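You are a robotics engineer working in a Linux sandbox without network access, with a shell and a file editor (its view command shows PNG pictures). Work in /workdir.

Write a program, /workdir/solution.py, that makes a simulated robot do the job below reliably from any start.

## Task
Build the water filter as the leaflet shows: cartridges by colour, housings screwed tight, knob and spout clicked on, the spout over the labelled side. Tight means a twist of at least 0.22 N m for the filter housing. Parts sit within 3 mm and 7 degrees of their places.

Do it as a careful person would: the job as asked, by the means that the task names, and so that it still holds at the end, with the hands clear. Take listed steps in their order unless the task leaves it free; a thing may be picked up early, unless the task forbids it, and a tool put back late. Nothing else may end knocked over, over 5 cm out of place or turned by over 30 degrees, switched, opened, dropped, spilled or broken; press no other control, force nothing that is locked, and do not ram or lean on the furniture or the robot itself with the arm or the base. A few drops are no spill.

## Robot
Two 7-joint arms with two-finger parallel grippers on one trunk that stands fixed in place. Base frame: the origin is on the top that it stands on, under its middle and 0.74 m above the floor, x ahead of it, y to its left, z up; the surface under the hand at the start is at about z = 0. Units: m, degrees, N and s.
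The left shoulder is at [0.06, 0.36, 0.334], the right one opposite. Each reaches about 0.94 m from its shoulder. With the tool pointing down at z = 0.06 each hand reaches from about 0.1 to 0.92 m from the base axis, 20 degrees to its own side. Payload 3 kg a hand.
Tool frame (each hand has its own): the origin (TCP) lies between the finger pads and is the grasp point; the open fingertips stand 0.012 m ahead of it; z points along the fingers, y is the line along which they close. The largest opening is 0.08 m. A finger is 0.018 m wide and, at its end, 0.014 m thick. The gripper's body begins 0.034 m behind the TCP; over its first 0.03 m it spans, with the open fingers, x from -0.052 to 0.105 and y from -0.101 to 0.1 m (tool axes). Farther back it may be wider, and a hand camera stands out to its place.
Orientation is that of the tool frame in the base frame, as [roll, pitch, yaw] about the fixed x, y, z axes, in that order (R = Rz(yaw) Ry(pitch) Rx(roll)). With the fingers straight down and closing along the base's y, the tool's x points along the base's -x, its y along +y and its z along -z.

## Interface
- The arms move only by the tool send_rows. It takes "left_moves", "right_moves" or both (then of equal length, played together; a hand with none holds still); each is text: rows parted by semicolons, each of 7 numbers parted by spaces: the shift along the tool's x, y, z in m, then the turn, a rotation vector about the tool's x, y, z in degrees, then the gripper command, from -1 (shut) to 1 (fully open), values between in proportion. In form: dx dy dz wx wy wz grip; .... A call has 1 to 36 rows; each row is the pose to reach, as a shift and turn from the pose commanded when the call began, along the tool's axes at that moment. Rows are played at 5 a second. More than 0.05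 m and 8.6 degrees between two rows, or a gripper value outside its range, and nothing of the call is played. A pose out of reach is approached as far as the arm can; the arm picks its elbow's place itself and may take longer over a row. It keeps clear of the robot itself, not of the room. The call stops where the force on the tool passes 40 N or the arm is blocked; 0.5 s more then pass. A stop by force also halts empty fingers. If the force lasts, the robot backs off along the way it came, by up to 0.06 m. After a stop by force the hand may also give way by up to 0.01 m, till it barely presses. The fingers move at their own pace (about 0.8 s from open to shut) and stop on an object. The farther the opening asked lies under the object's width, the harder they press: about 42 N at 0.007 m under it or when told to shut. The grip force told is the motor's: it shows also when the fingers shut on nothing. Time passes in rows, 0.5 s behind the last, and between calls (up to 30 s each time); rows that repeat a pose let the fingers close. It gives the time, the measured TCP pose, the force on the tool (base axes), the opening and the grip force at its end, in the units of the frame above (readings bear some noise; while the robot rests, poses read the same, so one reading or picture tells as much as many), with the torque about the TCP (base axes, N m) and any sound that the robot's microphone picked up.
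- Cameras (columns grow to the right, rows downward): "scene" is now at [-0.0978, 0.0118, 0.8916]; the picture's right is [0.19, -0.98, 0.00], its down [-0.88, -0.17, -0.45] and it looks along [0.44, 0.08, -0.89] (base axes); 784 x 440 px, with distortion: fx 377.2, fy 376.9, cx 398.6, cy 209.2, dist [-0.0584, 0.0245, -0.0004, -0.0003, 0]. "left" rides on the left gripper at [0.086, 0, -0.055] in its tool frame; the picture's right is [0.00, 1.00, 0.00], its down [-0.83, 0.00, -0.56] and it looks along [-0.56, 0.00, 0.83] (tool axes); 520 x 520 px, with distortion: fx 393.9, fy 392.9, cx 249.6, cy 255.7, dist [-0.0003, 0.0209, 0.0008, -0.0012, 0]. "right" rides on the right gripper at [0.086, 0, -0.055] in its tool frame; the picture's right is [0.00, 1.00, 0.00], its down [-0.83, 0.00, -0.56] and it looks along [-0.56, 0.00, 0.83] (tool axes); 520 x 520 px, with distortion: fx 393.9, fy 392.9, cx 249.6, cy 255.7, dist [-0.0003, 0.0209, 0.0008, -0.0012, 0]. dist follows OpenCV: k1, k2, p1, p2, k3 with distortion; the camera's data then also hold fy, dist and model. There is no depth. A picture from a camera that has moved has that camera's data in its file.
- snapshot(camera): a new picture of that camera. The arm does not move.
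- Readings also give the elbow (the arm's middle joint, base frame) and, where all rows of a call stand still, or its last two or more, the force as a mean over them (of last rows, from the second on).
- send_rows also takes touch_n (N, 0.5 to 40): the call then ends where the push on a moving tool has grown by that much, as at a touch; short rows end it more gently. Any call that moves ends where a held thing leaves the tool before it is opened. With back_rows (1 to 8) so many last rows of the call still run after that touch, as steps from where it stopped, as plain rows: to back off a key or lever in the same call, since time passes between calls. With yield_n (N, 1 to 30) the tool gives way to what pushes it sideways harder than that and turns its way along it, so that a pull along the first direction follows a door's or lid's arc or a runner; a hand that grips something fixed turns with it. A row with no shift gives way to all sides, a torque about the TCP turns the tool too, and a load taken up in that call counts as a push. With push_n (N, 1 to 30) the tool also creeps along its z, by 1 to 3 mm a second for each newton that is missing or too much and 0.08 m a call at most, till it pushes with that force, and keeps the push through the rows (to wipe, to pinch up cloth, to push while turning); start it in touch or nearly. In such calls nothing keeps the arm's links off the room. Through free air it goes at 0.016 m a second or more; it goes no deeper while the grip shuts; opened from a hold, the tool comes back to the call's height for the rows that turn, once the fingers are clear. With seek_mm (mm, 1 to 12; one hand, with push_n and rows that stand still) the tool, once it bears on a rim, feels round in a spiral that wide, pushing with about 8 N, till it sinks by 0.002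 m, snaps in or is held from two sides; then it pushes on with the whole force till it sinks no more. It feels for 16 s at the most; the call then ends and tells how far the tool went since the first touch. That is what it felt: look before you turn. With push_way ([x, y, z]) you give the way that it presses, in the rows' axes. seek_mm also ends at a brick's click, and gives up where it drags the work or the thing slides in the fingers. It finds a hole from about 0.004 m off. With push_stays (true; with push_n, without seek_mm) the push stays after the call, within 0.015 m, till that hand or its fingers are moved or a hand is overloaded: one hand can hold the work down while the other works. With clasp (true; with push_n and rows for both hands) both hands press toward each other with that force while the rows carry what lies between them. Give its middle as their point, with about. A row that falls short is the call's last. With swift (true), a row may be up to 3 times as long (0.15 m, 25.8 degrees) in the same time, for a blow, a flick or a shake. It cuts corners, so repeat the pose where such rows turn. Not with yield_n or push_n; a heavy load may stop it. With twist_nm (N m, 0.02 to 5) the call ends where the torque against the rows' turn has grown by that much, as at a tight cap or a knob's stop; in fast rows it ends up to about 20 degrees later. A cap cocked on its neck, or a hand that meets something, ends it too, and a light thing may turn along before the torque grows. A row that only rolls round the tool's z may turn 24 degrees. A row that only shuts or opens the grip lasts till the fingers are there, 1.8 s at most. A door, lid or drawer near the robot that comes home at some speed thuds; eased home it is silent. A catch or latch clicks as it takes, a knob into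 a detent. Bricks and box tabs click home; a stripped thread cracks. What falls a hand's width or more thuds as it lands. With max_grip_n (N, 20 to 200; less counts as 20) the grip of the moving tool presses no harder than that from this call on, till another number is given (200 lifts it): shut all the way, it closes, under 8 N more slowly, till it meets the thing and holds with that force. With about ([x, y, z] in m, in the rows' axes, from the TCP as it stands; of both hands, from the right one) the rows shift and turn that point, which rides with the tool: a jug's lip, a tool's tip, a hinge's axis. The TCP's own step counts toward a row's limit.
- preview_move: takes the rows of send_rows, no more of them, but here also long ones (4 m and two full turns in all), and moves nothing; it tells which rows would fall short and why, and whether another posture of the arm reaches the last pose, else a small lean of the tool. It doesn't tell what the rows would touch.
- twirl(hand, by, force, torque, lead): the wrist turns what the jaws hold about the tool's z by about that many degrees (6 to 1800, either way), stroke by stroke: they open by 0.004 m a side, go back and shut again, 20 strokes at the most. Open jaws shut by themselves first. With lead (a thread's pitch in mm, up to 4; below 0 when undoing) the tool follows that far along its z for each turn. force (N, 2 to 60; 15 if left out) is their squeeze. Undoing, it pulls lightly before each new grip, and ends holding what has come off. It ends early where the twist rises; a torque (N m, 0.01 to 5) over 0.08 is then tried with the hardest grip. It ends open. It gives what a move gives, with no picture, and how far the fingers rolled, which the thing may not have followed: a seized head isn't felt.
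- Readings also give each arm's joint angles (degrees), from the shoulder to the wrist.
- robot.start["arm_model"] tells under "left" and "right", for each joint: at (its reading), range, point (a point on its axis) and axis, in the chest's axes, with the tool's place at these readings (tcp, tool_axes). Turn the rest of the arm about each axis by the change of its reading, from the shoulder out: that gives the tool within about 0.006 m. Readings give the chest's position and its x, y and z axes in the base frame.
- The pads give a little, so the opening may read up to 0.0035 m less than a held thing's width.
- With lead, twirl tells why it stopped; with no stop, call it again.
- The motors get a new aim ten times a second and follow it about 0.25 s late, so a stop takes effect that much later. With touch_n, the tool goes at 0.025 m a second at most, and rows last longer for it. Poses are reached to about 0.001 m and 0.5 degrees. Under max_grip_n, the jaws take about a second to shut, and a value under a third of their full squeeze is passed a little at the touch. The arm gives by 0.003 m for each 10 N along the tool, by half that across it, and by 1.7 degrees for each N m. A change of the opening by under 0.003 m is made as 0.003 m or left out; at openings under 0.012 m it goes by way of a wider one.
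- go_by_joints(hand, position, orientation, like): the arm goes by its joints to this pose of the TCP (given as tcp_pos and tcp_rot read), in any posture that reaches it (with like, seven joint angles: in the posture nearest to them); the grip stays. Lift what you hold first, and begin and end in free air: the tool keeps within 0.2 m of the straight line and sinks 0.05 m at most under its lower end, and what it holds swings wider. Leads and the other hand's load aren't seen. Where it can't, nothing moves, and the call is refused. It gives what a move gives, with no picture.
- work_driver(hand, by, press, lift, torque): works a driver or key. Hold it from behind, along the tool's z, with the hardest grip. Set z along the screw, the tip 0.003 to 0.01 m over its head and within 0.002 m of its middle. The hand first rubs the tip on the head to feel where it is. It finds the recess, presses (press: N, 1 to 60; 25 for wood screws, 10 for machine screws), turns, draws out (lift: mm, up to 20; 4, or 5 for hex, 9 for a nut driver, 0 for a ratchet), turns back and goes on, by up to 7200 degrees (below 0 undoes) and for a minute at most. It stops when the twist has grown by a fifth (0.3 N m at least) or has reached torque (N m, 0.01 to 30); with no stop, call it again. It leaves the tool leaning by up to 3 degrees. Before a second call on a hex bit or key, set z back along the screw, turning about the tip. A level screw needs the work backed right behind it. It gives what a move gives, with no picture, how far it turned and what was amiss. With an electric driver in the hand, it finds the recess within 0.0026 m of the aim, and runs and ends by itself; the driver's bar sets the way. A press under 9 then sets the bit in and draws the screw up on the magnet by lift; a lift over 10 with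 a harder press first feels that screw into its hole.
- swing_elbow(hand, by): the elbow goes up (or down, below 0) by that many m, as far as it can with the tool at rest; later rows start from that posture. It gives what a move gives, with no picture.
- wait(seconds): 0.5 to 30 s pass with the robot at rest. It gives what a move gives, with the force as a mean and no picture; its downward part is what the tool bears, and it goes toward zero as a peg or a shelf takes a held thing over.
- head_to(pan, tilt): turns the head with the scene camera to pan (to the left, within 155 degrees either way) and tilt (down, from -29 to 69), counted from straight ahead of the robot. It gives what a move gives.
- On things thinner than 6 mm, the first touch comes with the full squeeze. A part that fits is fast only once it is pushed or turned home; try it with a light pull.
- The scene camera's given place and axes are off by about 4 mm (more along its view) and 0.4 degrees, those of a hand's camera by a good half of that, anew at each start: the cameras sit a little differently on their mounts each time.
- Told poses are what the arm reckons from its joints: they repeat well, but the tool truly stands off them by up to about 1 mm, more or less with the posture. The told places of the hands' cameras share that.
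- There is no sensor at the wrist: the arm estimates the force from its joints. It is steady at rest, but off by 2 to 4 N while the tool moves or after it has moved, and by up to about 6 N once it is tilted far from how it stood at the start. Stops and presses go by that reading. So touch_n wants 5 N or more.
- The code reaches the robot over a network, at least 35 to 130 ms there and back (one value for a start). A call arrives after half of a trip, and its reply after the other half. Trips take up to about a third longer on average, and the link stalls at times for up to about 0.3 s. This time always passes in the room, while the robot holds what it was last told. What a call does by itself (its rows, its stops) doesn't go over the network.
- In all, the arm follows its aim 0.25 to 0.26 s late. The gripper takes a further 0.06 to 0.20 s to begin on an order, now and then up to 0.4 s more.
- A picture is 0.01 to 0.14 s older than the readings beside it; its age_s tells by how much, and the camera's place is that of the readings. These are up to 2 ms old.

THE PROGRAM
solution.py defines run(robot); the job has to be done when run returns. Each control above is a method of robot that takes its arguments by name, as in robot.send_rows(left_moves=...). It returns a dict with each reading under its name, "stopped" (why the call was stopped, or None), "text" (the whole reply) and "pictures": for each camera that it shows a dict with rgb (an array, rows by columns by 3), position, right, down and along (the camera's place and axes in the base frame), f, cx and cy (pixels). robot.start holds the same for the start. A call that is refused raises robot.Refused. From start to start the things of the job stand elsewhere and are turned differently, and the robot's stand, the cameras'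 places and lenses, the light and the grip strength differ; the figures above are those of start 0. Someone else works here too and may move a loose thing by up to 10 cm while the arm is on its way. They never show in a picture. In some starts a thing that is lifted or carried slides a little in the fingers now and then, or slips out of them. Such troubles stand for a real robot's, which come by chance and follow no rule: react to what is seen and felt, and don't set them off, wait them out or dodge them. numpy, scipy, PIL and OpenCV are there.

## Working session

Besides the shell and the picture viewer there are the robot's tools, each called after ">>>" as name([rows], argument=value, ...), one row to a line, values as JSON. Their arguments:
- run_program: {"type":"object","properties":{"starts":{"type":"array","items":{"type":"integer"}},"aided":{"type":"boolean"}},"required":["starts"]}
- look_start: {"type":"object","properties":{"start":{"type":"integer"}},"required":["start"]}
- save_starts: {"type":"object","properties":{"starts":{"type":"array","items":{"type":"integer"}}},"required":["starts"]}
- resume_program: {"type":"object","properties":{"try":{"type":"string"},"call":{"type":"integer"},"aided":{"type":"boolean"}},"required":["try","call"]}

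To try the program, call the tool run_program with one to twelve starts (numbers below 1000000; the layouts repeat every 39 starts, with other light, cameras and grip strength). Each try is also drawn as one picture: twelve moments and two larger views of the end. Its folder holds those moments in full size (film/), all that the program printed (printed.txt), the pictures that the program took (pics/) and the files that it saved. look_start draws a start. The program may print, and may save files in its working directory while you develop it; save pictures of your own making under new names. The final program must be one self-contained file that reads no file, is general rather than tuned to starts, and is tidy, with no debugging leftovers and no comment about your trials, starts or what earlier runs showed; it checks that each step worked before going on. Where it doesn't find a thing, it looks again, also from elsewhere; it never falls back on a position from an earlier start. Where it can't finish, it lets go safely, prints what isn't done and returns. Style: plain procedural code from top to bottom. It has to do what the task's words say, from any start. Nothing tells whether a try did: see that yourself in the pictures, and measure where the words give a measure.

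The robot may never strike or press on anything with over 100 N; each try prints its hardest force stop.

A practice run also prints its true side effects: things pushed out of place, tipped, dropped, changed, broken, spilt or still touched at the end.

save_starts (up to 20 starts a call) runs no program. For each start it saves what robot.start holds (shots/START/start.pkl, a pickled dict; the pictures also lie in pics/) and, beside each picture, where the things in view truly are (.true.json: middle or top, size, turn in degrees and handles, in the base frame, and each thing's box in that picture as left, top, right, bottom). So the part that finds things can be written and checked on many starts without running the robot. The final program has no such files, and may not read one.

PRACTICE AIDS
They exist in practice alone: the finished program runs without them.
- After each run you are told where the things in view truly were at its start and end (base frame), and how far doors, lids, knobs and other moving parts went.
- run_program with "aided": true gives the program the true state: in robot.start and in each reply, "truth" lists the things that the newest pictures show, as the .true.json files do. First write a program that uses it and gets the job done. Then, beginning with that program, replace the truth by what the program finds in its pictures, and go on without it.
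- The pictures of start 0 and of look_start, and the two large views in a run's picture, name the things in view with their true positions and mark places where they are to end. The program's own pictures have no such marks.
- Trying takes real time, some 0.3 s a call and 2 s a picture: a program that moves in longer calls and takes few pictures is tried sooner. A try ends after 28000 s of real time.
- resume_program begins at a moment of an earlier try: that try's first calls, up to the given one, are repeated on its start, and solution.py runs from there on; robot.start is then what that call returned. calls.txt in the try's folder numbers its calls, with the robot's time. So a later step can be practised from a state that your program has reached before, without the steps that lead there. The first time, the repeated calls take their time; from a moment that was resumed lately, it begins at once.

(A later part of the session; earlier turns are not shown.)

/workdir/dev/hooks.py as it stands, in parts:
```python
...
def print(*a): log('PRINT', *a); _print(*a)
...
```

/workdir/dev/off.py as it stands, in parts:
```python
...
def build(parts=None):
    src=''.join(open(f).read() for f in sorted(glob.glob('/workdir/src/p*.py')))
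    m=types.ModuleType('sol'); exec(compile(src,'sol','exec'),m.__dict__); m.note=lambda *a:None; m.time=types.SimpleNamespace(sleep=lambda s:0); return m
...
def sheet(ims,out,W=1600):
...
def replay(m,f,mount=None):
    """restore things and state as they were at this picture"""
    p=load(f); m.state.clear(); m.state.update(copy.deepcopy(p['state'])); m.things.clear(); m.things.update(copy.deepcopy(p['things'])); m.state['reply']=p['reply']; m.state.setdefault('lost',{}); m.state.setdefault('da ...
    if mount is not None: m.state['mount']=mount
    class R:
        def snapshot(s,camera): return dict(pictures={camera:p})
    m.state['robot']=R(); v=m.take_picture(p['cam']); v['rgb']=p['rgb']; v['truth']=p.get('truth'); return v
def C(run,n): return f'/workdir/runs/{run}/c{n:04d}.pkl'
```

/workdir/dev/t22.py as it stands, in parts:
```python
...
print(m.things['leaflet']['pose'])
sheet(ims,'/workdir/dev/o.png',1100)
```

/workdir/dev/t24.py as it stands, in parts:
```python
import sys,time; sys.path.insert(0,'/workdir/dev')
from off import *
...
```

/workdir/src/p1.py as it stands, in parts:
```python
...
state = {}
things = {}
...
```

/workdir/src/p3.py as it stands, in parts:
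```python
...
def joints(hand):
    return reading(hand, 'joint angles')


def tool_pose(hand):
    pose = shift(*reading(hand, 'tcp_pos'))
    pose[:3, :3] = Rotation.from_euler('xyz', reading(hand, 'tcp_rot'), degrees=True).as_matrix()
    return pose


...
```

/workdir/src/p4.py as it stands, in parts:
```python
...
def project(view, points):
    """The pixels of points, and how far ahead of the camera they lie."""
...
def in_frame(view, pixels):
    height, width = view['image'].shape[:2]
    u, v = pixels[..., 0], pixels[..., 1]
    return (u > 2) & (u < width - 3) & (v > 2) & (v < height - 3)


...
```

>>> run_program(starts=[230,231,232,233,234,235,236,237,238,239], aided=true)

```text
start 230: the program ran to its end; ended at 746 s after 465 calls; force stops 0; side effects: none; picture: runs/045_start230/film.png
truly, at the start (base frame, m): filter base middle [0.327, -0.048, 0.032], turned -86.0 degrees; sealing ring middle [0.497, 0.071, 0.023], turned -89.0 degrees; sediment cartridge middle [0.241, 0.21, 0.056], turned 150.0 degrees; sealing ring middle [0.498, -0.016, 0.023], turned -89.0 degrees; carbon cartridge middle [0.237, 0.304, 0.056], turned 46.0 degrees; sealing ring middle [0.499, -0.103, 0.023], turned -89.0 degrees; mineral cartridge middle [0.339, 0.236, 0.056], turned -115.0 degrees; filter housing middle [0.355, -0.279, 0.028], turned 97.0 degrees; filter housing middle [0.34, -0.461, 0.028], turned -77.0 degrees; filter housing middle [0.459, -0.288, 0.028], turned -9.0 degrees; valve knob middle [0.34, 0.306, 0.01], turned -13.0 degrees; filter spout middle [0.511, -0.201, 0.095], turned 1.0 degrees; filter leaflet middle [0.666, 0.064, 0.133], turned -92.0 degrees; ribbed parts board middle [0.499, -0.039, 0.016], turned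 -89.0 degrees
truly, at the end (base frame, m): filter base middle [0.328, -0.048, 0.032], turned -85.0 degrees; sediment cartridge middle [0.317, 0.087, 0.093], turned 140.0 degrees; sealing ring middle [0.323, 0.002, 0.039], turned -89.0 degrees; carbon cartridge middle [0.324, 0.002, 0.093], turned -54.0 degrees; sealing ring middle [0.33, -0.082, 0.039], turned -82.0 degrees; mineral cartridge middle [0.331, -0.083, 0.093], turned -171.0 degrees; filter housing middle [0.323, 0.002, 0.107], turned -42.0 degrees; filter housing middle [0.316, 0.086, 0.107], turned -131.0 degrees; filter housing middle [0.331, -0.083, 0.107], turned -114.0 degrees; valve knob middle [0.34, -0.2, 0.055], turned -8.0 degrees; filter spout middle [0.303, -0.155, 0.124], turned -86.0 degrees
The housing 3 is tight: it bore 1.04 N m after 1091 degrees.
The housing 1 is tight: it bore 0.81 N m after 1089 degrees.
The housing 2 is tight: it bore 0.91 N m after 1091 degrees.
The filter is built.
calls 465 time 745.6 cpu 48

start 231: the program ran to its end; ended at 276 s after 167 calls; force stops 0; side effects: none; picture: runs/045_start231/film.png
truly, at the start (base frame, m): filter base middle [0.138, 0.009, 0.032], turned 79.0 degrees; sealing ring middle [0.397, 0.163, 0.023], turned -94.0 degrees; sediment cartridge middle [0.251, 0.354, 0.056], turned 67.0 degrees; sealing ring middle [0.391, 0.076, 0.023], turned -94.0 degrees; carbon cartridge middle [0.314, 0.573, 0.056], turned 44.0 degrees; sealing ring middle [0.385, -0.01, 0.023], turned -94.0 degrees; mineral cartridge middle [0.281, 0.18, 0.056], turned 30.0 degrees; filter housing middle [0.287, -0.196, 0.065], turned -107.0 degrees; filter housing middle [0.304, -0.375, 0.028], turned 27.0 degrees; filter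 housing middle [0.488, -0.225, 0.028], turned 31.0 degrees; valve knob middle [0.32, 0.281, 0.01], turned -55.0 degrees; filter spout middle [0.388, -0.109, 0.095], turned -4.0 degrees; filter leaflet middle [0.611, 0.186, 0.133], turned -93.0 degrees; ribbed parts board middle [0.389, 0.054, 0.016], turned -94.0 degrees; rice canister middle [0.64, -0.69, 0.208], turned -90.0 degrees
truly, at the end (base frame, m): filter base middle [0.136, 0.009, 0.032], turned 79.0 degrees; sealing ring middle [0.11, -0.123, 0.04], turned -118.0 degrees; sediment cartridge middle [0.251, 0.354, 0.056], turned 67.0 degrees; sealing ring middle [0.126, -0.041, 0.04], turned 56.0 degrees; carbon cartridge middle [0.314, 0.573, 0.056], turned 44.0 degrees; sealing ring middle [0.143, 0.043, 0.048], turned 160.0 degrees; mineral cartridge middle [0.281, 0.18, 0.056], turned 30.0 degrees; filter housing middle [0.287, -0.196, 0.065], turned -107.0 degrees; filter housing middle [0.304, -0.375, 0.028], turned 27.0 degrees; filter housing middle [0.488, -0.225, 0.028], turned 31.0 degrees; valve knob middle [0.32, 0.281, 0.01], turned -55.0 degrees; filter spout middle [0.389, -0.108, 0.095], turned -4.0 degrees; lid middle [0.64, -0.69, 0.283], turned -90.0 degrees
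Trouble: the ring 3 does not lie in its seat
Trouble: the ring 3 does not lie in its seat
Trouble: the ring 3 does not lie in its seat
Trouble: the ring 3 does not lie in its seat
Trouble: the ring 3 does not lie in its seat
Trouble: the ring 3 does not lie in its seat
Trouble: the ring 3 does not lie in its seat
Not done: ring 3, cartridge 1, cartridge 2, cartridge 3, tight housing 1, tight housing 2, tight housing 3, knob, spout
calls 167 time 275.8 cpu 42

start 232: the program ran to its end; ended at 843 s after 518 calls; force stops 0; side effects: none; picture: runs/045_start232/film.png
truly, at the start (base frame, m): filter base middle [0.23, -0.008, 0.032], turned -81.0 degrees; sealing ring middle [0.388, 0.114, 0.023], turned -94.0 degrees; sediment cartridge middle [0.378, 0.303, 0.056], turned -179.0 degrees; sealing ring middle [0.382, 0.027, 0.023], turned -94.0 degrees; carbon cartridge middle [0.386, 0.365, 0.056], turned 168.0 degrees; sealing ring middle [0.377, -0.059, 0.023], turned -94.0 degrees; mineral cartridge middle [0.246, 0.218, 0.056], turned -84.0 degrees; filter housing middle [0.232, -0.277, 0.065], turned -117.0 degrees; filter housing middle [0.317, -0.433, 0.028], turned 105.0 degrees; filter housing middle [0.491, -0.254, 0.028], turned 28.0 degrees; valve knob middle [0.429, 0.227, 0.01], turned -80.0 degrees; filter spout middle [0.381, -0.158, 0.095], turned -4.0 degrees; filter leaflet middle [0.592, 0.041, 0.133], turned -85.0 degrees; ribbed parts board middle [0.381, 0.004, 0.016], turned -94.0 degrees
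truly, at the end (base frame, m): filter base middle [0.229, -0.008, 0.032], turned -82.0 degrees; sealing ring middle [0.21, 0.125, 0.039], turned -62.0 degrees; sediment cartridge middle [0.209, 0.126, 0.093], turned -170.0 degrees; sealing ring middle [0.223, 0.041, 0.04], turned -85.0 degrees; carbon cartridge middle [0.222, 0.04, 0.093], turned 100.0 degrees; sealing ring middle [0.233, -0.043, 0.04], turned -55.0 degrees; mineral cartridge middle [0.235, -0.043, 0.093], turned -45.0 degrees; filter housing middle [0.209, 0.125, 0.107], turned -163.0 degrees; filter housing middle [0.222, 0.041, 0.107], turned 62.0 degrees; filter housing middle [0.234, -0.043, 0.107], turned -135.0 degrees; valve knob middle [0.252, -0.159, 0.055], turned -72.0 degrees; filter spout middle [0.212, -0.116, 0.124], turned -83.0 degrees
The housing 3 is tight: it bore 0.79 N m after 1089 degrees.
Trouble: the housing 1 left the fingers
The housing 1 is tight: it bore 0.64 N m after 1090 degrees.
The housing 2 is tight: it bore 0.52 N m after 1090 degrees.
The filter is built.
calls 518 time 842.5 cpu 75

start 233: the program ran to its end; ended at 750 s after 468 calls; force stops 0; side effects: none; picture: runs/045_start233/film.png
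truly, at the start (base frame, m): filter base middle [0.226, -0.067, 0.032], turned -87.0 degrees; sealing ring middle [0.494, 0.057, 0.023], turned -87.0 degrees; sediment cartridge middle [0.46, 0.198, 0.056], turned 0.0 degrees; sealing ring middle [0.498, -0.03, 0.023], turned -87.0 degrees; carbon cartridge middle [0.274, 0.294, 0.056], turned 177.0 degrees; sealing ring middle [0.503, -0.117, 0.023], turned -87.0 degrees; mineral cartridge middle [0.345, 0.107, 0.056], turned 149.0 degrees; filter housing middle [0.383, -0.377, 0.065], turned -99.0 degrees; filter housing middle [0.279, -0.379, 0.028], turned -75.0 degrees; filter housing middle [0.464, -0.265, 0.028], turned -174.0 degrees; valve knob middle [0.565, 0.165, 0.01], turned 78.0 degrees; filter spout middle [0.518, -0.214, 0.095], turned 3.0 degrees; filter leaflet middle [0.669, -0.12, 0.133], turned -89.0 degrees; ribbed parts board middle [0.5, -0.053, 0.016], turned -87.0 degrees
truly, at the end (base frame, m): filter base middle [0.225, -0.065, 0.032], turned -87.0 degrees; sealing ring middle [0.223, -0.015, 0.039], turned -97.0 degrees; sediment cartridge middle [0.218, 0.07, 0.093], turned -27.0 degrees; sealing ring middle [0.219, 0.069, 0.04], turned -22.0 degrees; carbon cartridge middle [0.222, -0.015, 0.093], turned 179.0 degrees; sealing ring middle [0.227, -0.099, 0.04], turned 172.0 degrees; mineral cartridge middle [0.227, -0.1, 0.093], turned 136.0 degrees; filter housing middle [0.218, 0.07, 0.107], turned -13.0 degrees; filter housing middle [0.222, -0.015, 0.107], turned -6.0 degrees; filter housing middle [0.227, -0.1, 0.107], turned 69.0 degrees; valve knob middle [0.232, -0.217, 0.055], turned 52.0 degrees; filter spout middle [0.197, -0.171, 0.124], turned -88.0 degrees
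The housing 3 is tight: it bore 0.45 N m after 1089 degrees.
The housing 2 is tight: it bore 0.93 N m after 1091 degrees.
The housing 1 is tight: it bore 0.67 N m after 1090 degrees.
The filter is built.
calls 468 time 750.2 cpu 46

start 234: the program ran to its end; ended at 699 s after 332 calls; force stops 0; side effects: none; picture: runs/045_start234/film.png
truly, at the start (base frame, m): filter base middle [0.235, 0.089, 0.032], turned -90.0 degrees; sealing ring middle [0.405, 0.164, 0.023], turned -92.0 degrees; sediment cartridge middle [0.229, 0.328, 0.056], turned 25.0 degrees; sealing ring middle [0.402, 0.077, 0.023], turned -92.0 degrees; carbon cartridge middle [0.504, 0.51, 0.056], turned -62.0 degrees; sealing ring middle [0.399, -0.01, 0.023], turned -92.0 degrees; mineral cartridge middle [0.318, 0.302, 0.056], turned -173.0 degrees; filter housing middle [0.206, -0.163, 0.028], turned -161.0 degrees; filter housing middle [0.224, -0.274, 0.028], turned -3.0 degrees; filter housing middle [0.386, -0.236, 0.028], turned 41.0 degrees; valve knob middle [0.333, 0.248, 0.01], turned 173.0 degrees; filter spout middle [0.405, -0.108, 0.095], turned -2.0 degrees; filter leaflet middle [0.589, 0.115, 0.133], turned -89.0 degrees
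truly, at the end (base frame, m): filter base middle [0.234, 0.088, 0.032], turned -90.0 degrees; sealing ring middle [0.234, 0.138, 0.04], turned -59.0 degrees; sediment cartridge middle [0.235, 0.224, 0.093], turned -45.0 degrees; sealing ring middle [0.234, 0.223, 0.04], turned -78.0 degrees; carbon cartridge middle [0.635, 0.331, 0.02], turned -153.0 degrees; sealing ring middle [0.234, 0.052, 0.04], turned -92.0 degrees; mineral cartridge middle [0.234, 0.054, 0.093], turned 127.0 degrees; filter housing middle [0.206, -0.163, 0.028], turned -161.0 degrees; filter housing middle [0.224, -0.274, 0.028], turned -3.0 degrees; filter housing middle [0.386, -0.236, 0.028], turned 41.0 degrees; valve knob middle [0.333, 0.248, 0.01], turned 173.0 degrees; filter spout middle [0.405, -0.108, 0.095], turned -2.0 degrees; lid middle [0.64, -0.69, 0.283], turned -90.0 degrees
Trouble: the beige cartridge left the fingers
Trouble: the black cartridge left the fingers
Trouble: no hand can take the part
Trouble: no hand can take the part
Trouble: no hand can take the part
Trouble: no hand can take the part
Trouble: no hand can take the part
Trouble: no hand can take the part
Trouble: no hand can take the part
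Not done: cartridge 3, tight housing 1, tight housing 2, tight housing 3, knob, spout
calls 332 time 698.5 cpu 198

start 235: the program ran to its end; ended at 837 s after 519 calls; force stops 0; side effects: none; picture: runs/045_start235/film.png
truly, at the start (base frame, m): filter base middle [0.259, 0.166, 0.032], turned 60.0 degrees; sealing ring middle [0.479, 0.281, 0.023], turned -96.0 degrees; sediment cartridge middle [0.262, 0.5, 0.056], turned -56.0 degrees; sealing ring middle [0.469, 0.194, 0.023], turned -96.0 degrees; carbon cartridge middle [0.383, 0.573, 0.056], turned -84.0 degrees; sealing ring middle [0.46, 0.108, 0.023], turned -96.0 degrees; mineral cartridge middle [0.285, 0.42, 0.056], turned 175.0 degrees; filter housing middle [0.195, -0.162, 0.028], turned 27.0 degrees; filter housing middle [0.325, -0.353, 0.028], turned 88.0 degrees; filter housing middle [0.454, -0.152, 0.028], turned 96.0 degrees; valve knob middle [0.408, 0.452, 0.01], turned 0.0 degrees; filter spout middle [0.459, 0.009, 0.095], turned -6.0 degrees; filter leaflet middle [0.658, 0.163, 0.133], turned -94.0 degrees; ribbed parts board middle [0.467, 0.171, 0.016], turned -96.0 degrees
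truly, at the end (base frame, m): filter base middle [0.257, 0.166, 0.032], turned 60.0 degrees; sediment cartridge middle [0.188, 0.05, 0.093], turned -116.0 degrees; sealing ring middle [0.233, 0.123, 0.039], turned -52.0 degrees; carbon cartridge middle [0.232, 0.122, 0.093], turned -174.0 degrees; sealing ring middle [0.276, 0.196, 0.039], turned -67.0 degrees; mineral cartridge middle [0.276, 0.196, 0.093], turned 174.0 degrees; filter housing middle [0.189, 0.049, 0.107], turned -114.0 degrees; filter housing middle [0.232, 0.123, 0.107], turned -130.0 degrees; filter housing middle [0.275, 0.196, 0.107], turned -43.0 degrees; valve knob middle [0.335, 0.297, 0.055], turned 14.0 degrees; filter spout middle [0.34, 0.24, 0.124], turned 61.0 degrees; lid middle [0.69, -0.64, 0.283], turned -90.0 degrees
The housing 3 is tight: it bore 0.78 N m after 1089 degrees.
The housing 1 is tight: it bore 0.83 N m after 1089 degrees.
The housing 2 is tight: it bore 0.82 N m after 1090 degrees.
The filter is built.
calls 519 time 836.7 cpu 80

start 236: the program ran to its end; ended at 1126 s after 653 calls; force stops 0; side effects: none; picture: runs/045_start236/film.png
truly, at the start (base frame, m): filter base middle [0.277, -0.278, 0.032], turned 88.0 degrees; sealing ring middle [0.379, 0.209, 0.023], turned -86.0 degrees; sediment cartridge middle [0.26, 0.275, 0.056], turned 2.0 degrees; sealing ring middle [0.385, 0.122, 0.023], turned -86.0 degrees; carbon cartridge middle [0.275, 0.476, 0.056], turned 22.0 degrees; sealing ring middle [0.391, 0.036, 0.023], turned -86.0 degrees; mineral cartridge middle [0.427, 0.331, 0.056], turned -6.0 degrees; filter housing middle [0.408, -0.207, 0.065], turned -23.0 degrees; filter housing middle [0.41, -0.371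, 0.028], turned -83.0 degrees; filter housing middle [0.562, -0.274, 0.028], turned -139.0 degrees; valve knob middle [0.491, 0.264, 0.01], turned -127.0 degrees; filter spout middle [0.408, -0.061, 0.095], turned 4.0 degrees; filter leaflet middle [0.664, 0.087, 0.133], turned -87.0 degrees; ribbed parts board middle [0.387, 0.099, 0.016], turned -86.0 degrees
truly, at the end (base frame, m): filter base middle [0.277, -0.279, 0.032], turned 88.0 degrees; sealing ring middle [0.272, -0.414, 0.039], turned -27.0 degrees; sediment cartridge middle [0.272, -0.414, 0.093], turned 44.0 degrees; sealing ring middle [0.278, -0.244, 0.039], turned -57.0 degrees; carbon cartridge middle [0.275, -0.329, 0.093], turned 50.0 degrees; sealing ring middle [0.274, -0.328, 0.04], turned -104.0 degrees; mineral cartridge middle [0.279, -0.244, 0.093], turned -143.0 degrees; filter housing middle [0.271, -0.414, 0.107], turned -100.0 degrees; filter housing middle [0.279, -0.244, 0.107], turned 9.0 degrees; filter housing middle [0.275, -0.329, 0.107], turned -139.0 degrees; valve knob middle [0.283, -0.127, 0.055], turned 138.0 degrees; filter spout middle [0.315, -0.176, 0.124], turned 87.0 degrees
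Trouble: the ring 1 does not lie in its seat
Trouble: the housing 3 left the fingers
The housing 3 is tight: it bore 0.60 N m after 1089 degrees.
Trouble: the housing 1 left the fingers
The housing 1 is tight: it bore 0.38 N m after 1088 degrees.
Trouble: the housing 2 left the fingers
Trouble: the housing 2 left the fingers
The housing 2 is tight: it bore 0.70 N m after 1091 degrees.
The filter is built.
calls 653 time 1125.5 cpu 154

start 237: the program ran to its end; ended at 734 s after 481 calls; force stops 0; side effects: none; picture: runs/045_start237/film.png
truly, at the start (base frame, m): filter base middle [0.237, 0.048, 0.032], turned -68.0 degrees; sealing ring middle [0.469, 0.202, 0.023], turned -88.0 degrees; sediment cartridge middle [0.209, 0.295, 0.056], turned 176.0 degrees; sealing ring middle [0.473, 0.115, 0.023], turned -88.0 degrees; carbon cartridge middle [0.338, 0.438, 0.056], turned -149.0 degrees; sealing ring middle [0.476, 0.028, 0.023], turned -88.0 degrees; mineral cartridge middle [0.397, 0.327, 0.056], turned -157.0 degrees; filter housing middle [0.245, -0.288, 0.028], turned 99.0 degrees; filter housing middle [0.424, -0.365, 0.028], turned -123.0 degrees; filter housing middle [0.506, -0.221, 0.028], turned -23.0 degrees; valve knob middle [0.443, 0.394, 0.01], turned 73.0 degrees; filter spout middle [0.49, -0.069, 0.095], turned 2.0 degrees; filter leaflet middle [0.664, 0.079, 0.133], turned -90.0 degrees; ribbed parts board middle [0.474, 0.092, 0.016], turned -88.0 degrees
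truly, at the end (base frame, m): filter base middle [0.235, 0.049, 0.032], turned -68.0 degrees; sealing ring middle [0.185, 0.173, 0.04], turned -50.0 degrees; sediment cartridge middle [0.185, 0.174, 0.093], turned 153.0 degrees; sealing ring middle [0.217, 0.095, 0.04], turned -37.0 degrees; carbon cartridge middle [0.217, 0.095, 0.093], turned 129.0 degrees; sealing ring middle [0.248, 0.017, 0.039], turned -53.0 degrees; mineral cartridge middle [0.248, 0.016, 0.093], turned 119.0 degrees; filter housing middle [0.216, 0.095, 0.107], turned -92.0 degrees; filter housing middle [0.184, 0.174, 0.107], turned 58.0 degrees; filter housing middle [0.248, 0.016, 0.107], turned -119.0 degrees; valve knob middle [0.292, -0.092, 0.055], turned 4.0 degrees; filter spout middle [0.243, -0.061, 0.124], turned -69.0 degrees; lid middle [0.69, -0.69, 0.283], turned -90.0 degrees
The housing 1 is tight: it bore 0.62 N m after 1088 degrees.
The housing 2 is tight: it bore 0.51 N m after 1087 degrees.
The housing 3 is tight: it bore 0.68 N m after 1091 degrees.
The filter is built.
calls 481 time 734.2 cpu 50

start 238: the program ran to its end; ended at 892 s after 538 calls; force stops 0; side effects: none; picture: runs/045_start238/film.png
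truly, at the start (base frame, m): filter base middle [0.297, -0.097, 0.032], turned 95.0 degrees; sealing ring middle [0.475, 0.078, 0.023], turned -99.0 degrees; sediment cartridge middle [0.202, 0.229, 0.056], turned -81.0 degrees; sealing ring middle [0.461, -0.007, 0.023], turned -99.0 degrees; carbon cartridge middle [0.238, 0.37, 0.056], turned 96.0 degrees; sealing ring middle [0.447, -0.093, 0.023], turned -99.0 degrees; mineral cartridge middle [0.259, 0.19, 0.056], turned -87.0 degrees; filter housing middle [0.274, -0.319, 0.028], turned 106.0 degrees; filter housing middle [0.415, -0.467, 0.028], turned 150.0 degrees; filter housing middle [0.517, -0.296, 0.028], turned 103.0 degrees; valve knob middle [0.509, 0.159, 0.01], turned -27.0 degrees; filter spout middle [0.441, -0.192, 0.095], turned -9.0 degrees; filter leaflet middle [0.647, 0.009, 0.133], turned -88.0 degrees; ribbed parts board middle [0.457, -0.03, 0.016], turned -99.0 degrees
truly, at the end (base frame, m): filter base middle [0.296, -0.099, 0.032], turned 95.0 degrees; sealing ring middle [0.302, -0.148, 0.04], turned -110.0 degrees; sediment cartridge middle [0.309, -0.234, 0.093], turned -30.0 degrees; sealing ring middle [0.31, -0.232, 0.039], turned -140.0 degrees; carbon cartridge middle [0.301, -0.149, 0.093], turned 145.0 degrees; sealing ring middle [0.294, -0.063, 0.039], turned -111.0 degrees; mineral cartridge middle [0.293, -0.064, 0.093], turned -81.0 degrees; filter housing middle [0.293, -0.064, 0.107], turned 51.0 degrees; filter housing middle [0.309, -0.233, 0.107], turned -170.0 degrees; filter housing middle [0.301, -0.149, 0.107], turned -33.0 degrees; valve knob middle [0.282, 0.053, 0.055], turned -83.0 degrees; filter spout middle [0.319, 0.009, 0.124], turned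 96.0 degrees
The housing 2 is tight: it bore 0.77 N m after 1089 degrees.
The housing 3 is tight: it bore 0.58 N m after 1090 degrees.
The housing 1 is tight: it bore 0.75 N m after 1089 degrees.
The filter is built.
calls 538 time 892.3 cpu 73

start 239: the program ran to its end; ended at 1169 s after 681 calls; force stops 1, the hardest at 46 N; side effects: none; picture: runs/045_start239/film.png
truly, at the start (base frame, m): filter base middle [0.172, -0.047, 0.032], turned -83.0 degrees; sealing ring middle [0.36, 0.095, 0.023], turned -90.0 degrees; sediment cartridge middle [0.174, 0.265, 0.056], turned -122.0 degrees; sealing ring middle [0.36, 0.008, 0.023], turned -90.0 degrees; carbon cartridge middle [0.402, 0.325, 0.056], turned -77.0 degrees; sealing ring middle [0.36, -0.079, 0.023], turned -90.0 degrees; mineral cartridge middle [0.333, 0.203, 0.056], turned -37.0 degrees; filter housing middle [0.282, -0.27, 0.028], turned 59.0 degrees; filter housing middle [0.214, -0.424, 0.028], turned -158.0 degrees; filter housing middle [0.378, -0.353, 0.028], turned -105.0 degrees; valve knob middle [0.424, 0.169, 0.01], turned 136.0 degrees; filter spout middle [0.37, -0.177, 0.095], turned 0.0 degrees; filter leaflet middle [0.568, -0.047, 0.133], turned -90.0 degrees; ribbed parts board middle [0.36, -0.015, 0.016], turned -90.0 degrees
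truly, at the end (base frame, m): filter base middle [0.171, -0.046, 0.032], turned -83.0 degrees; sealing ring middle [0.165, 0.004, 0.039], turned -101.0 degrees; sediment cartridge middle [0.155, 0.089, 0.093], turned -100.0 degrees; sealing ring middle [0.156, 0.089, 0.04], turned -38.0 degrees; carbon cartridge middle [0.165, 0.004, 0.093], turned -100.0 degrees; sealing ring middle [0.175, -0.081, 0.039], turned -129.0 degrees; mineral cartridge middle [0.175, -0.081, 0.093], turned -91.0 degrees; filter housing middle [0.165, 0.004, 0.107], turned 64.0 degrees; filter housing middle [0.175, -0.08, 0.107], turned -115.0 degrees; filter housing middle [0.155, 0.089, 0.107], turned 27.0 degrees; valve knob middle [0.188, -0.197, 0.055], turned 66.0 degrees; filter spout middle [0.15, -0.153, 0.124], turned -84.0 degrees; lid middle [0.59, -0.79, 0.283], turned -90.0 degrees
Trouble: the hand met something on its way
The housing 1 is tight: it bore 0.62 N m after 1087 degrees.
The housing 2 is tight: it bore 0.94 N m after 1090 degrees.
The housing 3 is tight: it bore 0.82 N m after 1095 degrees.
The filter is built.
calls 681 time 1168.9 cpu 154
```

```bash
cd /workdir; cp dev/final_v3.py solution.py; python3 dev/t30.py 45 | awk '{print $4}' | tr '\n' ' '; echo; grep -v "find \|fit [^b]" runs/045_start231/log.txt | awk '$1>=100 && $1<=135' | cut -c1-170; echo; grep -v "find \|fit " runs/045_start236/log.txt | grep -B8 -A12 "PRINT Trouble: the ring" | cut -c1-170; echo;  grep -v "find \|fit " runs/045_start239/log.txt | grep -B6 -A4 "PRINT Trouble" | cut -c1-230
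```

```text
1090.0 1089.0 1089.0 1090.0 1088.0 1088.0 1088.0 1090.0 1089.0 1090.0 1090.0 1090.0 1090.0 1088.0 1088.0 1088.0 1089.0 1088.0 1088.0 1089.0 1089.0 1088.0 1088.0 1088.0 1091.0 1091.0 
101 t166 hold ring 3 0.96 0.96 err[-0.3 -0.1 -0.2] yaw 49.1/162.0 tilt 1.4/2 change [ 0.1 -0.4  2.6 -0.9  0.1  0. ]
101 t166 fit base | 0.74 err[-0.8 -0.6 -32.0] yaw 78.9/79.0 tilt 0.0/0
103 t167 over ring 3 true offset [-0.7 -0.3 29.5] tilt 0 yaw 162.0
107 t171 fitted ring 3 true offset [0.3 -0.3 8.5] tilt 16 yaw 160.0
107 t171 SITE left ring 3 cost 0.32 lean 0    [0.1419 0.0428 0.037 ] [ 74. -31.   1. 165.   1.  46. -71.] 0.0 0.0
109 t173 fit base | 0.84 err[-0.9 0.3 -32.0] yaw 79.0/79.0 tilt 0.0/0
109 t173 seat ring 3 tilted 0.83 flat 0.27 err[-1.4 0.7 -1.7] yaw 34.8/160.0 tilt 15.5/16
109 t173 PRINT Trouble: the ring 3 does not lie in its seat
114 t179 fit base | 0.73 err[-1.1 -0.0 -32.0] yaw 78.2/79.0 tilt 0.0/0
114 t179 fit blue cartridge | 0.71 err[-0.6 -0.2 0.0] yaw 0.0/30.0 tilt 0.0/0
114 t179 fit black cartridge | 0.59 err[-2.3 -0.5 0.0] yaw 0.0/44.0 tilt 0.0/0
114 t179 fit beige cartridge | 0.64 err[0.1 -0.7 0.0] yaw 0.0/67.0 tilt 0.0/0
114 t179 fit board | 0.69 ?
114 t179 SITE left ring 3 cost 0.54 lean 0    [0.1421 0.0432 0.037 ] [ 75. -31.   1. 165.   1.  46. -87.] 0.0 0.0
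117 t188 fit base | 0.84 err[-0.8 0.3 -32.0] yaw 79.0/79.0 tilt 0.0/0
117 t188 seat ring 3 tilted 0.82 flat 0.24 err[-1.3 0.1 -2.1] yaw -12.3/160.0 tilt 15.3/16
117 t188 PRINT Trouble: the ring 3 does not lie in its seat
122 t194 fit base | 0.75 err[-1.1 -0.1 -32.0] yaw 78.2/79.0 tilt 0.0/0
122 t194 fit blue cartridge | 0.72 err[-0.5 -0.1 0.0] yaw 0.0/30.0 tilt 0.0/0
122 t194 fit black cartridge | 0.60 err[-2.1 -0.3 0.0] yaw 0.0/44.0 tilt 0.0/0
122 t194 fit beige cartridge | 0.67 err[-0.2 -0.6 0.0] yaw 0.0/67.0 tilt 0.0/0
122 t194 fit board | 0.68 ?
122 t194 SITE left ring 3 cost 0.62 lean 0    [0.1421 0.0432 0.037 ] [ 73. -31.   3. 165.   2.  46. -73.] 0.0 0.0
125 t202 fit base | 0.85 err[-0.6 0.2 -32.0] yaw 79.0/79.0 tilt 0.0/0
125 t202 seat ring 3 tilted 0.83 flat 0.24 err[-1.1 0.6 -1.7] yaw 34.7/160.0 tilt 15.5/16
125 t202 PRINT Trouble: the ring 3 does not lie in its seat
130 t208 fit base | 0.76 err[-0.9 -0.3 -32.0] yaw 78.2/79.0 tilt 0.0/0
130 t208 fit blue cartridge | 0.72 err[-0.4 -0.1 0.0] yaw 0.0/30.0 tilt 0.0/0
130 t208 fit black cartridge | 0.59 err[-2.1 -0.6 0.0] yaw 0.0/44.0 tilt 0.0/0
130 t208 fit beige cartridge | 0.67 err[-0.0 -0.7 0.0] yaw 0.0/67.0 tilt 0.0/0
130 t208 fit board | 0.69 ?
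130 t208 SITE right ring 3 cost 0.59 lean 0   daring [0.1422 0.043  0.037 ] [ 69. -15.   9. 151.   4.  44. -77.] 0.0 0.0
133 t216 fit base | 0.83 err[-0.0 0.8 -32.0] yaw 78.9/79.0 tilt 0.0/0
133 t216 seat ring 3 tilted 0.82 flat 0.47 err[-0.3 0.7 -1.4] yaw -12.0/160.0 tilt 16.4/16
133 t216 PRINT Trouble: the ring 3 does not lie in its seat

27 t52 SITE right ring 1 cost 2.42 lean 0    [0.3783 0.2098 0.02  ] [ 62.  20.   0. 107.  -0.  53. -58.] 0.0 0.0
35 t64 down [-0.4 0.0 2.8] z 0.0358 F [-1.3, 0.3, 0.1] M [0.09, 0.01, 0.04] gap 0.0141 0.0
37 t66 grip right ring 1 z 0.0330 F [-1.0, -0.3, -0.5] M [0.08, -0.03, 0.17] gap 0.0051 19.3
38 t69 SITE right ring 1 cost 1.47 lean 0    [ 0.2695 -0.4126  0.037 ] [-121.   12.  110.  158.  155.  -28.   13.] 0.0 0.0
41 t77 hold ring 1 0.97 0.97 err[0.5 0.8 0.2] yaw -2.0/-28.0 tilt 2.1/2 change [0.3 1.1 0.9 2.2 0.7 0. ]
44 t79 hold ring 1 0.97 0.97 err[0.2 0.3 -0.5] yaw -2.2/-28.0 tilt 0.2/0 change [ 0.1 -0.1  0.3 -0.1 -0.1  0. ]
46 t81 over ring 1 true offset [-1.6 -0.1 32.5] tilt 0 yaw -28.0
50 t84 fitted ring 1 true offset [0.4 -0.1 0.5] tilt 0 yaw -27.0
50 t84 PRINT Trouble: the ring 1 does not lie in its seat
56 t92 SITE right ring 1 cost 1.59 lean 0    [ 0.2697 -0.4127  0.037 ] [-125.   12.  119.  159.  158.  -29.   31.] 0.0 0.0
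60 t101 seat ring 1 tilted 0.91 flat 0.89 err[0.6 0.4 0.6] yaw -47.4/-27.0 tilt 2.4/0
61 t105 SITE left ring 2 cost 1.50 lean 0    [0.3902 0.0357 0.02  ] [ 44.  -7.  -2. 143.  -0.  43.  12.] 0.0 0.0
72 t122 down [-0.6 0.2 2.4] z 0.0354 F [0.3, -0.2, 2.0] M [0.16, 0.02, 0.06] gap 0.0141 0.0
74 t125 grip left ring 2 z 0.0332 F [-1.2, -0.2, 1.4] M [0.08, 0.06, 0.2] gap 0.005 20.5
75 t127 SITE left ring 2 cost 0.62 lean 0    [ 0.2735 -0.3273  0.037 ] [ 47.  38.  31.  84. -21.  63.  35.] 0.0 0.0
78 t131 hold ring 2 0.96 0.96 err[0.2 0.5 -0.2] yaw 132.9/-103.0 tilt 0.8/1 change [-0.5  1.4  0.6 -0.7  0.5  0. ]
81 t135 hold ring 2 0.93 0.93 err[-0.2 0.2 -0.9] yaw 131.8/-104.0 tilt 0.3/0 change [-0.1  0.1  0.2  0.1  0.1  0. ]
83 t136 over ring 2 true offset [1.5 -1.1 33.5] tilt 0 yaw -104.0
87 t140 fitted ring 2 true offset [-0.5 -0.1 0.5] tilt 0 yaw -103.0
87 t140 SITE left ring 2 cost 0.67 lean 0    [ 0.2754 -0.3287  0.037 ] [ 39.  47.  49.  79. -36.  70.  42.] 0.0 0.0
89 t142 seat ring 2 tilted 0.79 flat 0.95 err[0.7 0.4 3.9] yaw 43.2/-103.0 tilt 10.4/0

198 t295 SITE right housing 1 cost 0.69 lean 90    [ 0.3931 -0.29    0.0285] [-31. -42.  33. 166.  27.  54. -97.] 0.0 0.0
207 t308 down [-0.0 -0.5 3.5] z 0.0320 F [-1.0, -1.1, 1.7] M [0.18, -0.14, 0.05] gap 0.071 0.0
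209 t311 grip right housing 1 z 0.0281 F [-0.4, -0.3, 2.7] M [-0.07, -0.16, 0.1] gap 0.0531 36.8
210 t314 SITE right housing 1 cost 0.41 lean 90    [ 0.5  -0.38  0.  ] [-17. -17.  -4. 165. 125.  70.  25.] 0.0 0.0
212 t320 hold housing 1 0.58 0.58 err[0.3 -0.1 -0.1] yaw 30.1/-150.0 tilt 0.3/0 change [ 0.3  0.7 -0.3  0.2 -0.3  0.1]
215 t325    >> send_rows ['stopped in row 1 (right hand): the force on the tool passed its limit at 46 N (the readings are from after the stop); the commanded pose is now the measured one']
215 t326 PRINT Trouble: the hand met something on its way
221 t334 SITE right housing 1 cost 0.79 lean 90    [ 0.5  -0.38  0.  ] [-42.  28.  21. 108.  42. 120.  36.] 0.0 0.0
224 t340 hold housing 1 0.23 0.26 err[1.3 0.6 18.0] yaw 120.1/-60.0 tilt 0.4/0 change [-5.4  0.8 -0.   0.1  0.4  0.1]
227 t345    >> send_rows ["stopped in row 4 (right hand): the force on the tool changed by as much as was asked; the commanded pose now lies on the row's line, as far along as the tool got"]
228 t346 peek ([0.5, -0.38, 0.065], 0) [ 0.4996 -0.3796  0.1032] z 0.1032 F [-0.3, -2.4, 0.8] M [-0.04, -0.3, 0.36] gap 0.0531 36.4 [-36.  51.  15. 101.  35. 108.  26.]
```

View /workdir/runs/045_start234/film.png

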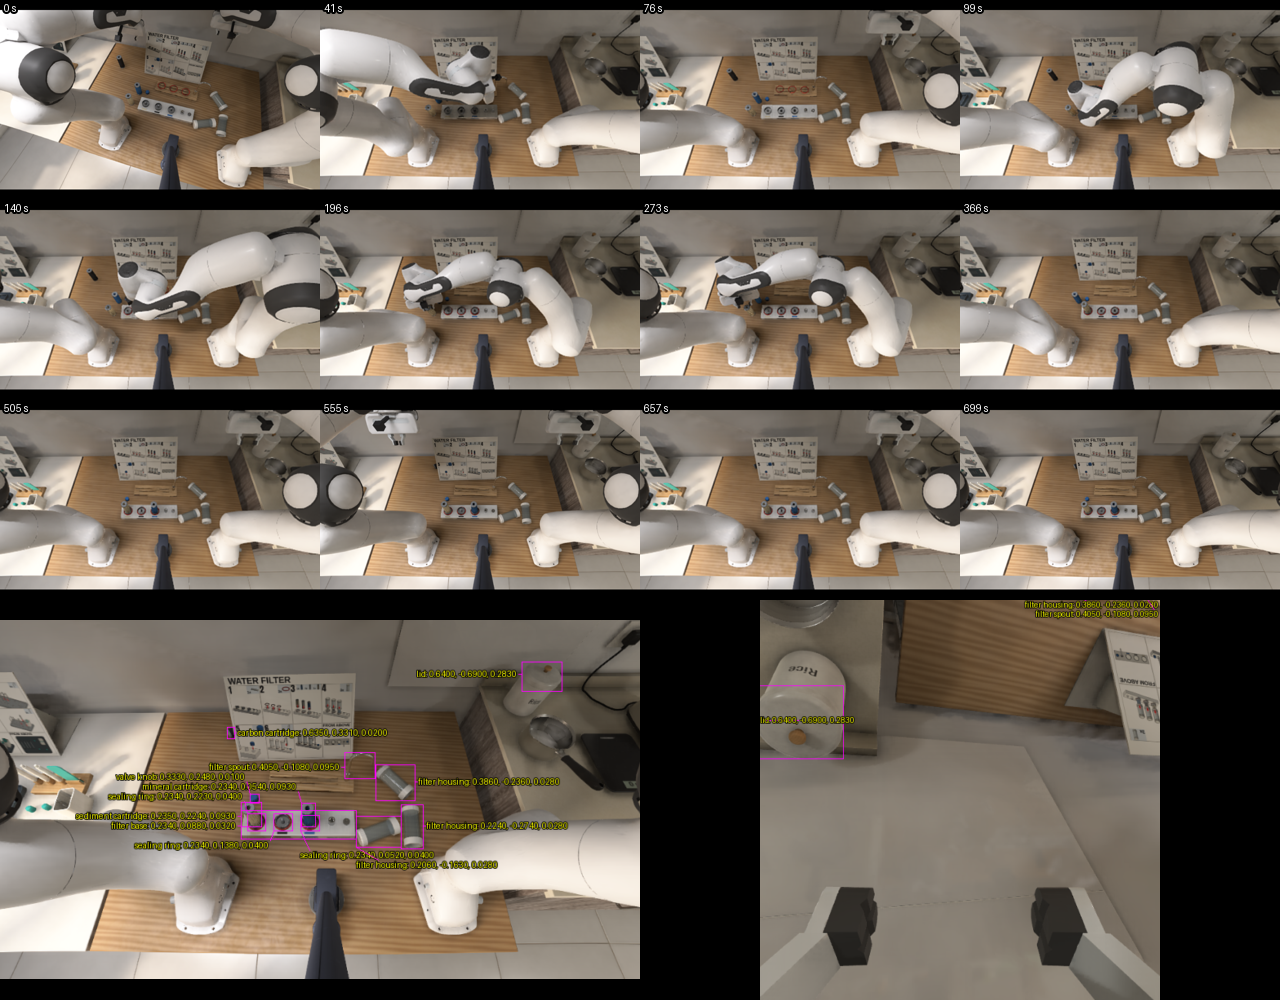

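```bash
cd /workdir; cat dev/off.py | head -60; grep -v "find \|fit " runs/045_start234/log.txt | sed -n '/black cartridge/,$p' | cut -c1-200 | head -24; awk '$1>=209 && $1<=216' runs/045_start239/log.txt | cut -c1-200; sed -n 209,217p runs/045_start239/calls.txt; ls runs/045_start234/*.pkl | tail -12 | xargs -n1 basename | tr '\n' ' '
```

```text
import sys,pickle,glob,types,numpy as np,cv2
np.set_printoptions(precision=4,suppress=True,linewidth=220)
def build(parts=None):
    src=''.join(open(f).read() for f in sorted(glob.glob('/workdir/src/p*.py')))
    m=types.ModuleType('sol'); exec(compile(src,'sol','exec'),m.__dict__); m.note=lambda *a:None; m.time=types.SimpleNamespace(sleep=lambda s:0); return m
def load(f):
    p=pickle.load(open(f,'rb'))
    if 'png' in p: p['rgb']=cv2.imdecode(p['png'],1)
    return p
def reset(m):
    m.state.clear(); m.things.clear(); m.state.update(wood={},mount={},random=np.random.default_rng(0),load=None,lost={},balked=[])
def view(m,p,cam=None):
    cam=cam or p.get('cam','right')
    class R:
        def snapshot(s,camera): return dict(p.get('reply',{}),pictures={camera:p})
    m.state['robot']=R()
    if 'reply' not in p:
        old=m.robot_solids
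        if 'tool' in p:
            T=np.eye(4); T[:3,3],T[:3,:3]=p['tool']; m.robot_solids=lambda c:m.placed(T,m.fingers(p['gap']))
        else: m.robot_solids=lambda c:[]
        m.state['wood'].setdefault(cam,np.array([.55,.05,4.6]))
        v=m.take_picture(cam); m.robot_solids=old
    else: m.state['reply']=p['reply']; v=m.take_picture(cam)
    v['rgb']=p['rgb']; v['truth']=p.get('truth'); return v
def overlay(m,v,items,sc=2,crop=True,hiding=[]):
    im=cv2.resize(v['rgb'][:,:,::-1],None,fx=sc,fy=sc,interpolation=cv2.INTER_CUBIC); U=[]
    for kind,T in items:
        P,N=m.outline_points(v,kind,T,hiding); uv=(m.project(v,m.apply(T,P))+.5)*sc-.5; U.append(uv)
        for q in uv: cv2.circle(im,(int(round(q[0])),int(round(q[1]))),1 if sc>2 else 0,(0,255,0),-1)
    U=np.vstack(U)
    if crop and len(U):
        a=(U.min(0)-25).clip(0).astype(int); b=(U.max(0)+25).astype(int); im=im[a[1]:b[1],a[0]:b[0]]
    return im
def sheet(ims,out,W=1600):
    rows=[];cur=[];w=0
    for i in ims:
        if w+i.shape[1]>W and cur: rows.append(cur);cur=[];w=0
        cur.append(i[:,:W]);w+=i.shape[1]
    rows.append(cur); R=[]
    for r in rows:
        H=max(i.shape[0] for i in r); x=np.hstack([cv2.copyMakeBorder(i,0,H-i.shape[0],0,0,0) for i in r]); R.append(cv2.copyMakeBorder(x,0,0,0,max(0,W-x.shape[1]),0)[:,:W])
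    cv2.imwrite(out,np.vstack(R))
import copy,json
def replay(m,f,mount=None):
    """restore things and state as they were at this picture"""
    p=load(f); m.state.clear(); m.state.update(copy.deepcopy(p['state'])); m.things.clear(); m.things.update(copy.deepcopy(p['things'])); m.state['reply']=p['reply']; m.state.setdefault('lost',{}); m.state.setdefault('daring',0); m.state.setdefault('begun',True); m.state.setdefault('balked',[])
    if mount is not None: m.state['mount']=mount
    class R:
        def snapshot(s,camera): return dict(pictures={camera:p})
    m.state['robot']=R(); v=m.take_picture(p['cam']); v['rgb']=p['rgb']; v['truth']=p.get('truth'); return v
def C(run,n): return f'/workdir/runs/{run}/c{n:04d}.pkl'
176 t302 SITE left black cartridge cost 0.73 lean 25    [0.5044 0.5106 0.    ] [-14.  -8.   4. 130. -25.  68. -59.] 0.0 0.0
185 t315 down [0.4 0.7 3.5] z 0.1035 F [0.5, -1.4, -0.4] M [0.31, -0.03, -0.01] gap 0.053 0.1
187 t318 grip left black cartridge z 0.0992 F [0.7, -0.9, -0.4] M [0.29, -0.02, 0.01] gap 0.0356 38.0
188 t318    >> send_rows ['heard: thud, thud', 'stopped in row 9 (left hand): the held thing left the tool; the commanded pose is now the measured one']
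188 t320 PRINT Trouble: the black cartridge left the fingers
205 t346 survey [] [('black cartridge', [0.666, 0.286, 0.018], 90)]
205 t346 SITE right ring 2 cost 0.47 lean 0    [0.2336 0.1397 0.037 ] [  71.    4.    0.  129.   -0.   47. -154.] 0.0 0.0
209 t360 seat ring 2 tilted 0.67 flat 0.97 err[2.1 1.1 4.9] yaw 134.0/-59.0 tilt 12.5/0
209 t360 SITE left ring 3 cost 0.34 lean 0    [0.2344 0.0531 0.037 ] [ 59. -26.   2. 161.   1.  45. -16.] 0.0 0.0
214 t370 seat ring 3 tilted 0.84 flat 0.92 err[-0.6 3.2 3.3] yaw 89.9/-92.0 tilt 8.5/0
215 t372 SITE right blue cartridge cost 0.94 lean 0    [0.3183 0.3035 0.    ] [  61.   31.   10.   77.   -5.   72. -123.] 0.0 0.0
225 t390 down [-0.6 -0.2 2.8] z 0.0998 F [0.9, 1.1, -2.0] M [0.14, 0.12, -0.36] gap 0.0529 0.2
227 t393 grip right blue cartridge z 0.0957 F [0.8, 0.2, -0.5] M [0.03, 0.17, -0.3] gap 0.0354 38.0
228 t396 SITE right blue cartridge cost 0.28 lean 0    [0.2337 0.054  0.037 ] [ 54. -16.  13. 139.   4.  57. -71.] 0.0 0.0
231 t400 hold blue cartridge 0.67 0.67 err[0.0 -0.5 -0.6] yaw -44.9/127.0 tilt 0.3/0 change [-0.8 -0.  -0.7 -0.  -0.2 -0. ]
234 t404 hold blue cartridge 0.64 0.64 err[0.2 -0.3 -0.6] yaw -45.4/127.0 tilt 0.2/0 change [ 0.2  0.3 -0.   0.   0.  -0. ]
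236 t406 over blue cartridge true offset [-0.9 1.0 33.0] tilt 0 yaw 127.0
238 t408    >> send_rows ["stopped in row 6 (right hand): the force on the tool changed by as much as was asked; the commanded pose now lies on the row's line, as far along as the tool got"]
238 t410 touch right -0.6 z 0.1327 F [1.2, -0.1, 0.5] M [0.14, 0.2, -0.22] gap 0.0354 37.6
241 t413 fitted blue cartridge true offset [0.1 1.0 0.0] tilt 0 yaw 127.0
241 t413 PRINT Trouble: no hand can take the part
256 t438 survey [] [('black cartridge', [0.666, 0.286, 0.018], 90)]
256 t438 PRINT Trouble: no hand can take the part
271 t480 survey [] [('black cartridge', [0.667, 0.287, 0.018], 90)]
209 t311 grip right housing 1 z 0.0281 F [-0.4, -0.3, 2.7] M [-0.07, -0.16, 0.1] gap 0.0531 36.8
210 t314 SITE right housing 1 cost 0.41 lean 90    [ 0.5  -0.38  0.  ] [-17. -17.  -4. 165. 125.  70.  25.] 0.0 0.0
212 t320 hold housing 1 0.58 0.58 err[0.3 -0.1 -0.1] yaw 30.1/-150.0 tilt 0.3/0 change [ 0.3  0.7 -0.3  0.2 -0.3  0.1]
215 t325    >> send_rows ['stopped in row 1 (right hand): the force on the tool passed its limit at 46 N (the readings are from after the stop); the commanded pose is now the measured one']
215 t326 PRINT Trouble: the hand met something on its way
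209 310.9 s send_rows
210 313.9 s send_rows
211 320.2 s go_by_joints
212 320.5 s snapshot
213 321.5 s send_rows
214 324.6 s send_rows
215 325.6 s send_rows
216 328.1 s send_rows
217 332.0 s go_by_joints
c0306.pkl c0309.pkl c0311.pkl c0314.pkl c0316.pkl c0319.pkl c0320.pkl c0321.pkl c0324.pkl c0326.pkl c0329.pkl c0331.pkl 
```

```bash
cd /workdir; cat > dev/t31.py <<'EOF'
import sys; sys.path.insert(0,'/workdir/dev')
from off import *
m=build()
ims=[]
for n in (319,320,321,324,326,329,331):
    v=replay(m,C('045_start234',n)); 
    uv=m.project(v,np.array([[0.635,0.331,0.02]]))[0]
    t=[t for t in v['truth'] or [] if 'carbon' in t['name']]
    if m.in_frame(v,uv):
        a=(uv-[90,90]).clip(0).astype(int); ims.append(cv2.resize(v['rgb'][a[1]:a[1]+180,a[0]:a[0]+180,::-1],None,fx=2,fy=2,interpolation=cv2.INTER_CUBIC)); print(n,t and (t[0]['centre'],t[0]['yaw'],t[0]['tilt']))
print(m.things['leaflet']['pose'],m.state['table'])
sheet(ims,'/workdir/dev/o.png',1440)
v=replay(m,C('045_start239',212)); print(m.tool_pose('right'),m.joints('right'),m.state['table']); print({k:t['pose'][:3,3].round(3).tolist() for k,t in m.things.items() if 'hous' in k}); print([(t['centre'],t['yaw']) for t in v['truth'] if 'hous' in t['name']])
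EOF
OMP_NUM_THREADS=1 python3 dev/t31.py; grep -v "find \|fit " runs/045_start239/log.txt | awk '$1>=216' | grep "SITE\|PRINT\|survey" | head -12 | cut -c1-170
```

```text
319 ([0.635, 0.331, 0.02], -153.0, 92)
321 ([0.635, 0.331, 0.02], -153.0, 92)
326 ([0.635, 0.331, 0.02], -153.0, 92)
331 ([0.635, 0.331, 0.02], -153.0, 92)
[[ 0.9996 -0.028   0.      0.5896]
 [ 0.028   0.9996  0.      0.1169]
 [ 0.      0.      1.      0.    ]
 [ 0.      0.      0.      1.    ]] (np.float64(0.7300000000000004), np.float64(-0.5199999999999997), np.float64(0.6800000000000014))
[[-0.      0.4985  0.8669  0.5003]
 [ 0.     -0.8669  0.4985 -0.3803]
 [ 1.      0.      0.      0.2946]
 [ 0.      0.      0.      1.    ]] [-16.1 -16.3  -4.7 165.2 124.7  70.   24.2] (np.float64(0.6900000000000004), np.float64(-0.6299999999999998), np.float64(0.5700000000000013))
{'housing 1': [0.5, -0.38, 0.215], 'housing 2': [0.248, -0.326, 0.028], 'housing 3': [0.273, -0.4, 0.029]}
[([0.282, -0.27, 0.028], 59.0), ([0.214, -0.424, 0.028], -158.0), ([0.5, -0.381, 0.28], -150.0)]
221 t334 SITE right housing 1 cost 0.79 lean 90    [ 0.5  -0.38  0.  ] [-42.  28.  21. 108.  42. 120.  36.] 0.0 0.0
246 t375 survey [] [('housing 1', [0.498, -0.38, 0.0], 0)]
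247 t393 SITE right housing 1 cost 0.83 lean 0    [ 0.4983 -0.3798  0.    ] [  -6.  -19.    3.  138.    1.   60. -124.] 0.0 0.0
250 t397 SITE right housing 1 cost 0.26 lean 135    [ 0.498  -0.3779  0.1202] [ -22.   -0.    5.  121.   32.   95. -141.] 0.0 0.0
257 t407 SITE right housing 1 cost 0.83 lean 0    [ 0.5048 -0.3829 -0.0076] [  -9.  -22.    9.  142.   -2.   56. -116.] 0.0 0.0
260 t411 SITE right housing 1 cost 0.35 lean 135    [ 0.4982 -0.3779  0.1196] [ -11.   -5.   -8.  127.   37.   88. -135.] 0.0 0.0
267 t421 SITE right housing 1 cost 0.69 lean 0    [ 0.4964 -0.3763 -0.0005] [  -3.  -18.    0.  137.    2.   62. -124.] 0.0 0.0
270 t425 SITE right housing 1 cost 0.30 lean 135    [ 0.4977 -0.3772  0.1195] [  -8.    0.   -9.  120.   31.   95. -142.] 0.0 0.0
280 t441 SITE right housing 1 cost 0.54 lean 135    [ 0.435  -0.46    0.0285] [ 10. -21. -18. 156. 134.   1.  36.] 0.0 0.0
309 t485 survey [] [('housing 1', [0.555, -0.454, 0.029], 90)]
310 t513 SITE right housing 1 cost 0.40 lean 90    [ 0.5555 -0.4536  0.0285] [-12. -17.  -2. 151.  -1.  45. -12.] 0.0 0.0
320 t530 SITE right housing 1 cost 0.56 lean 90    [ 0.5  -0.37  0.  ] [ 21.  -9. -49. 151.  88.  83.  35.] 0.0 0.0
```

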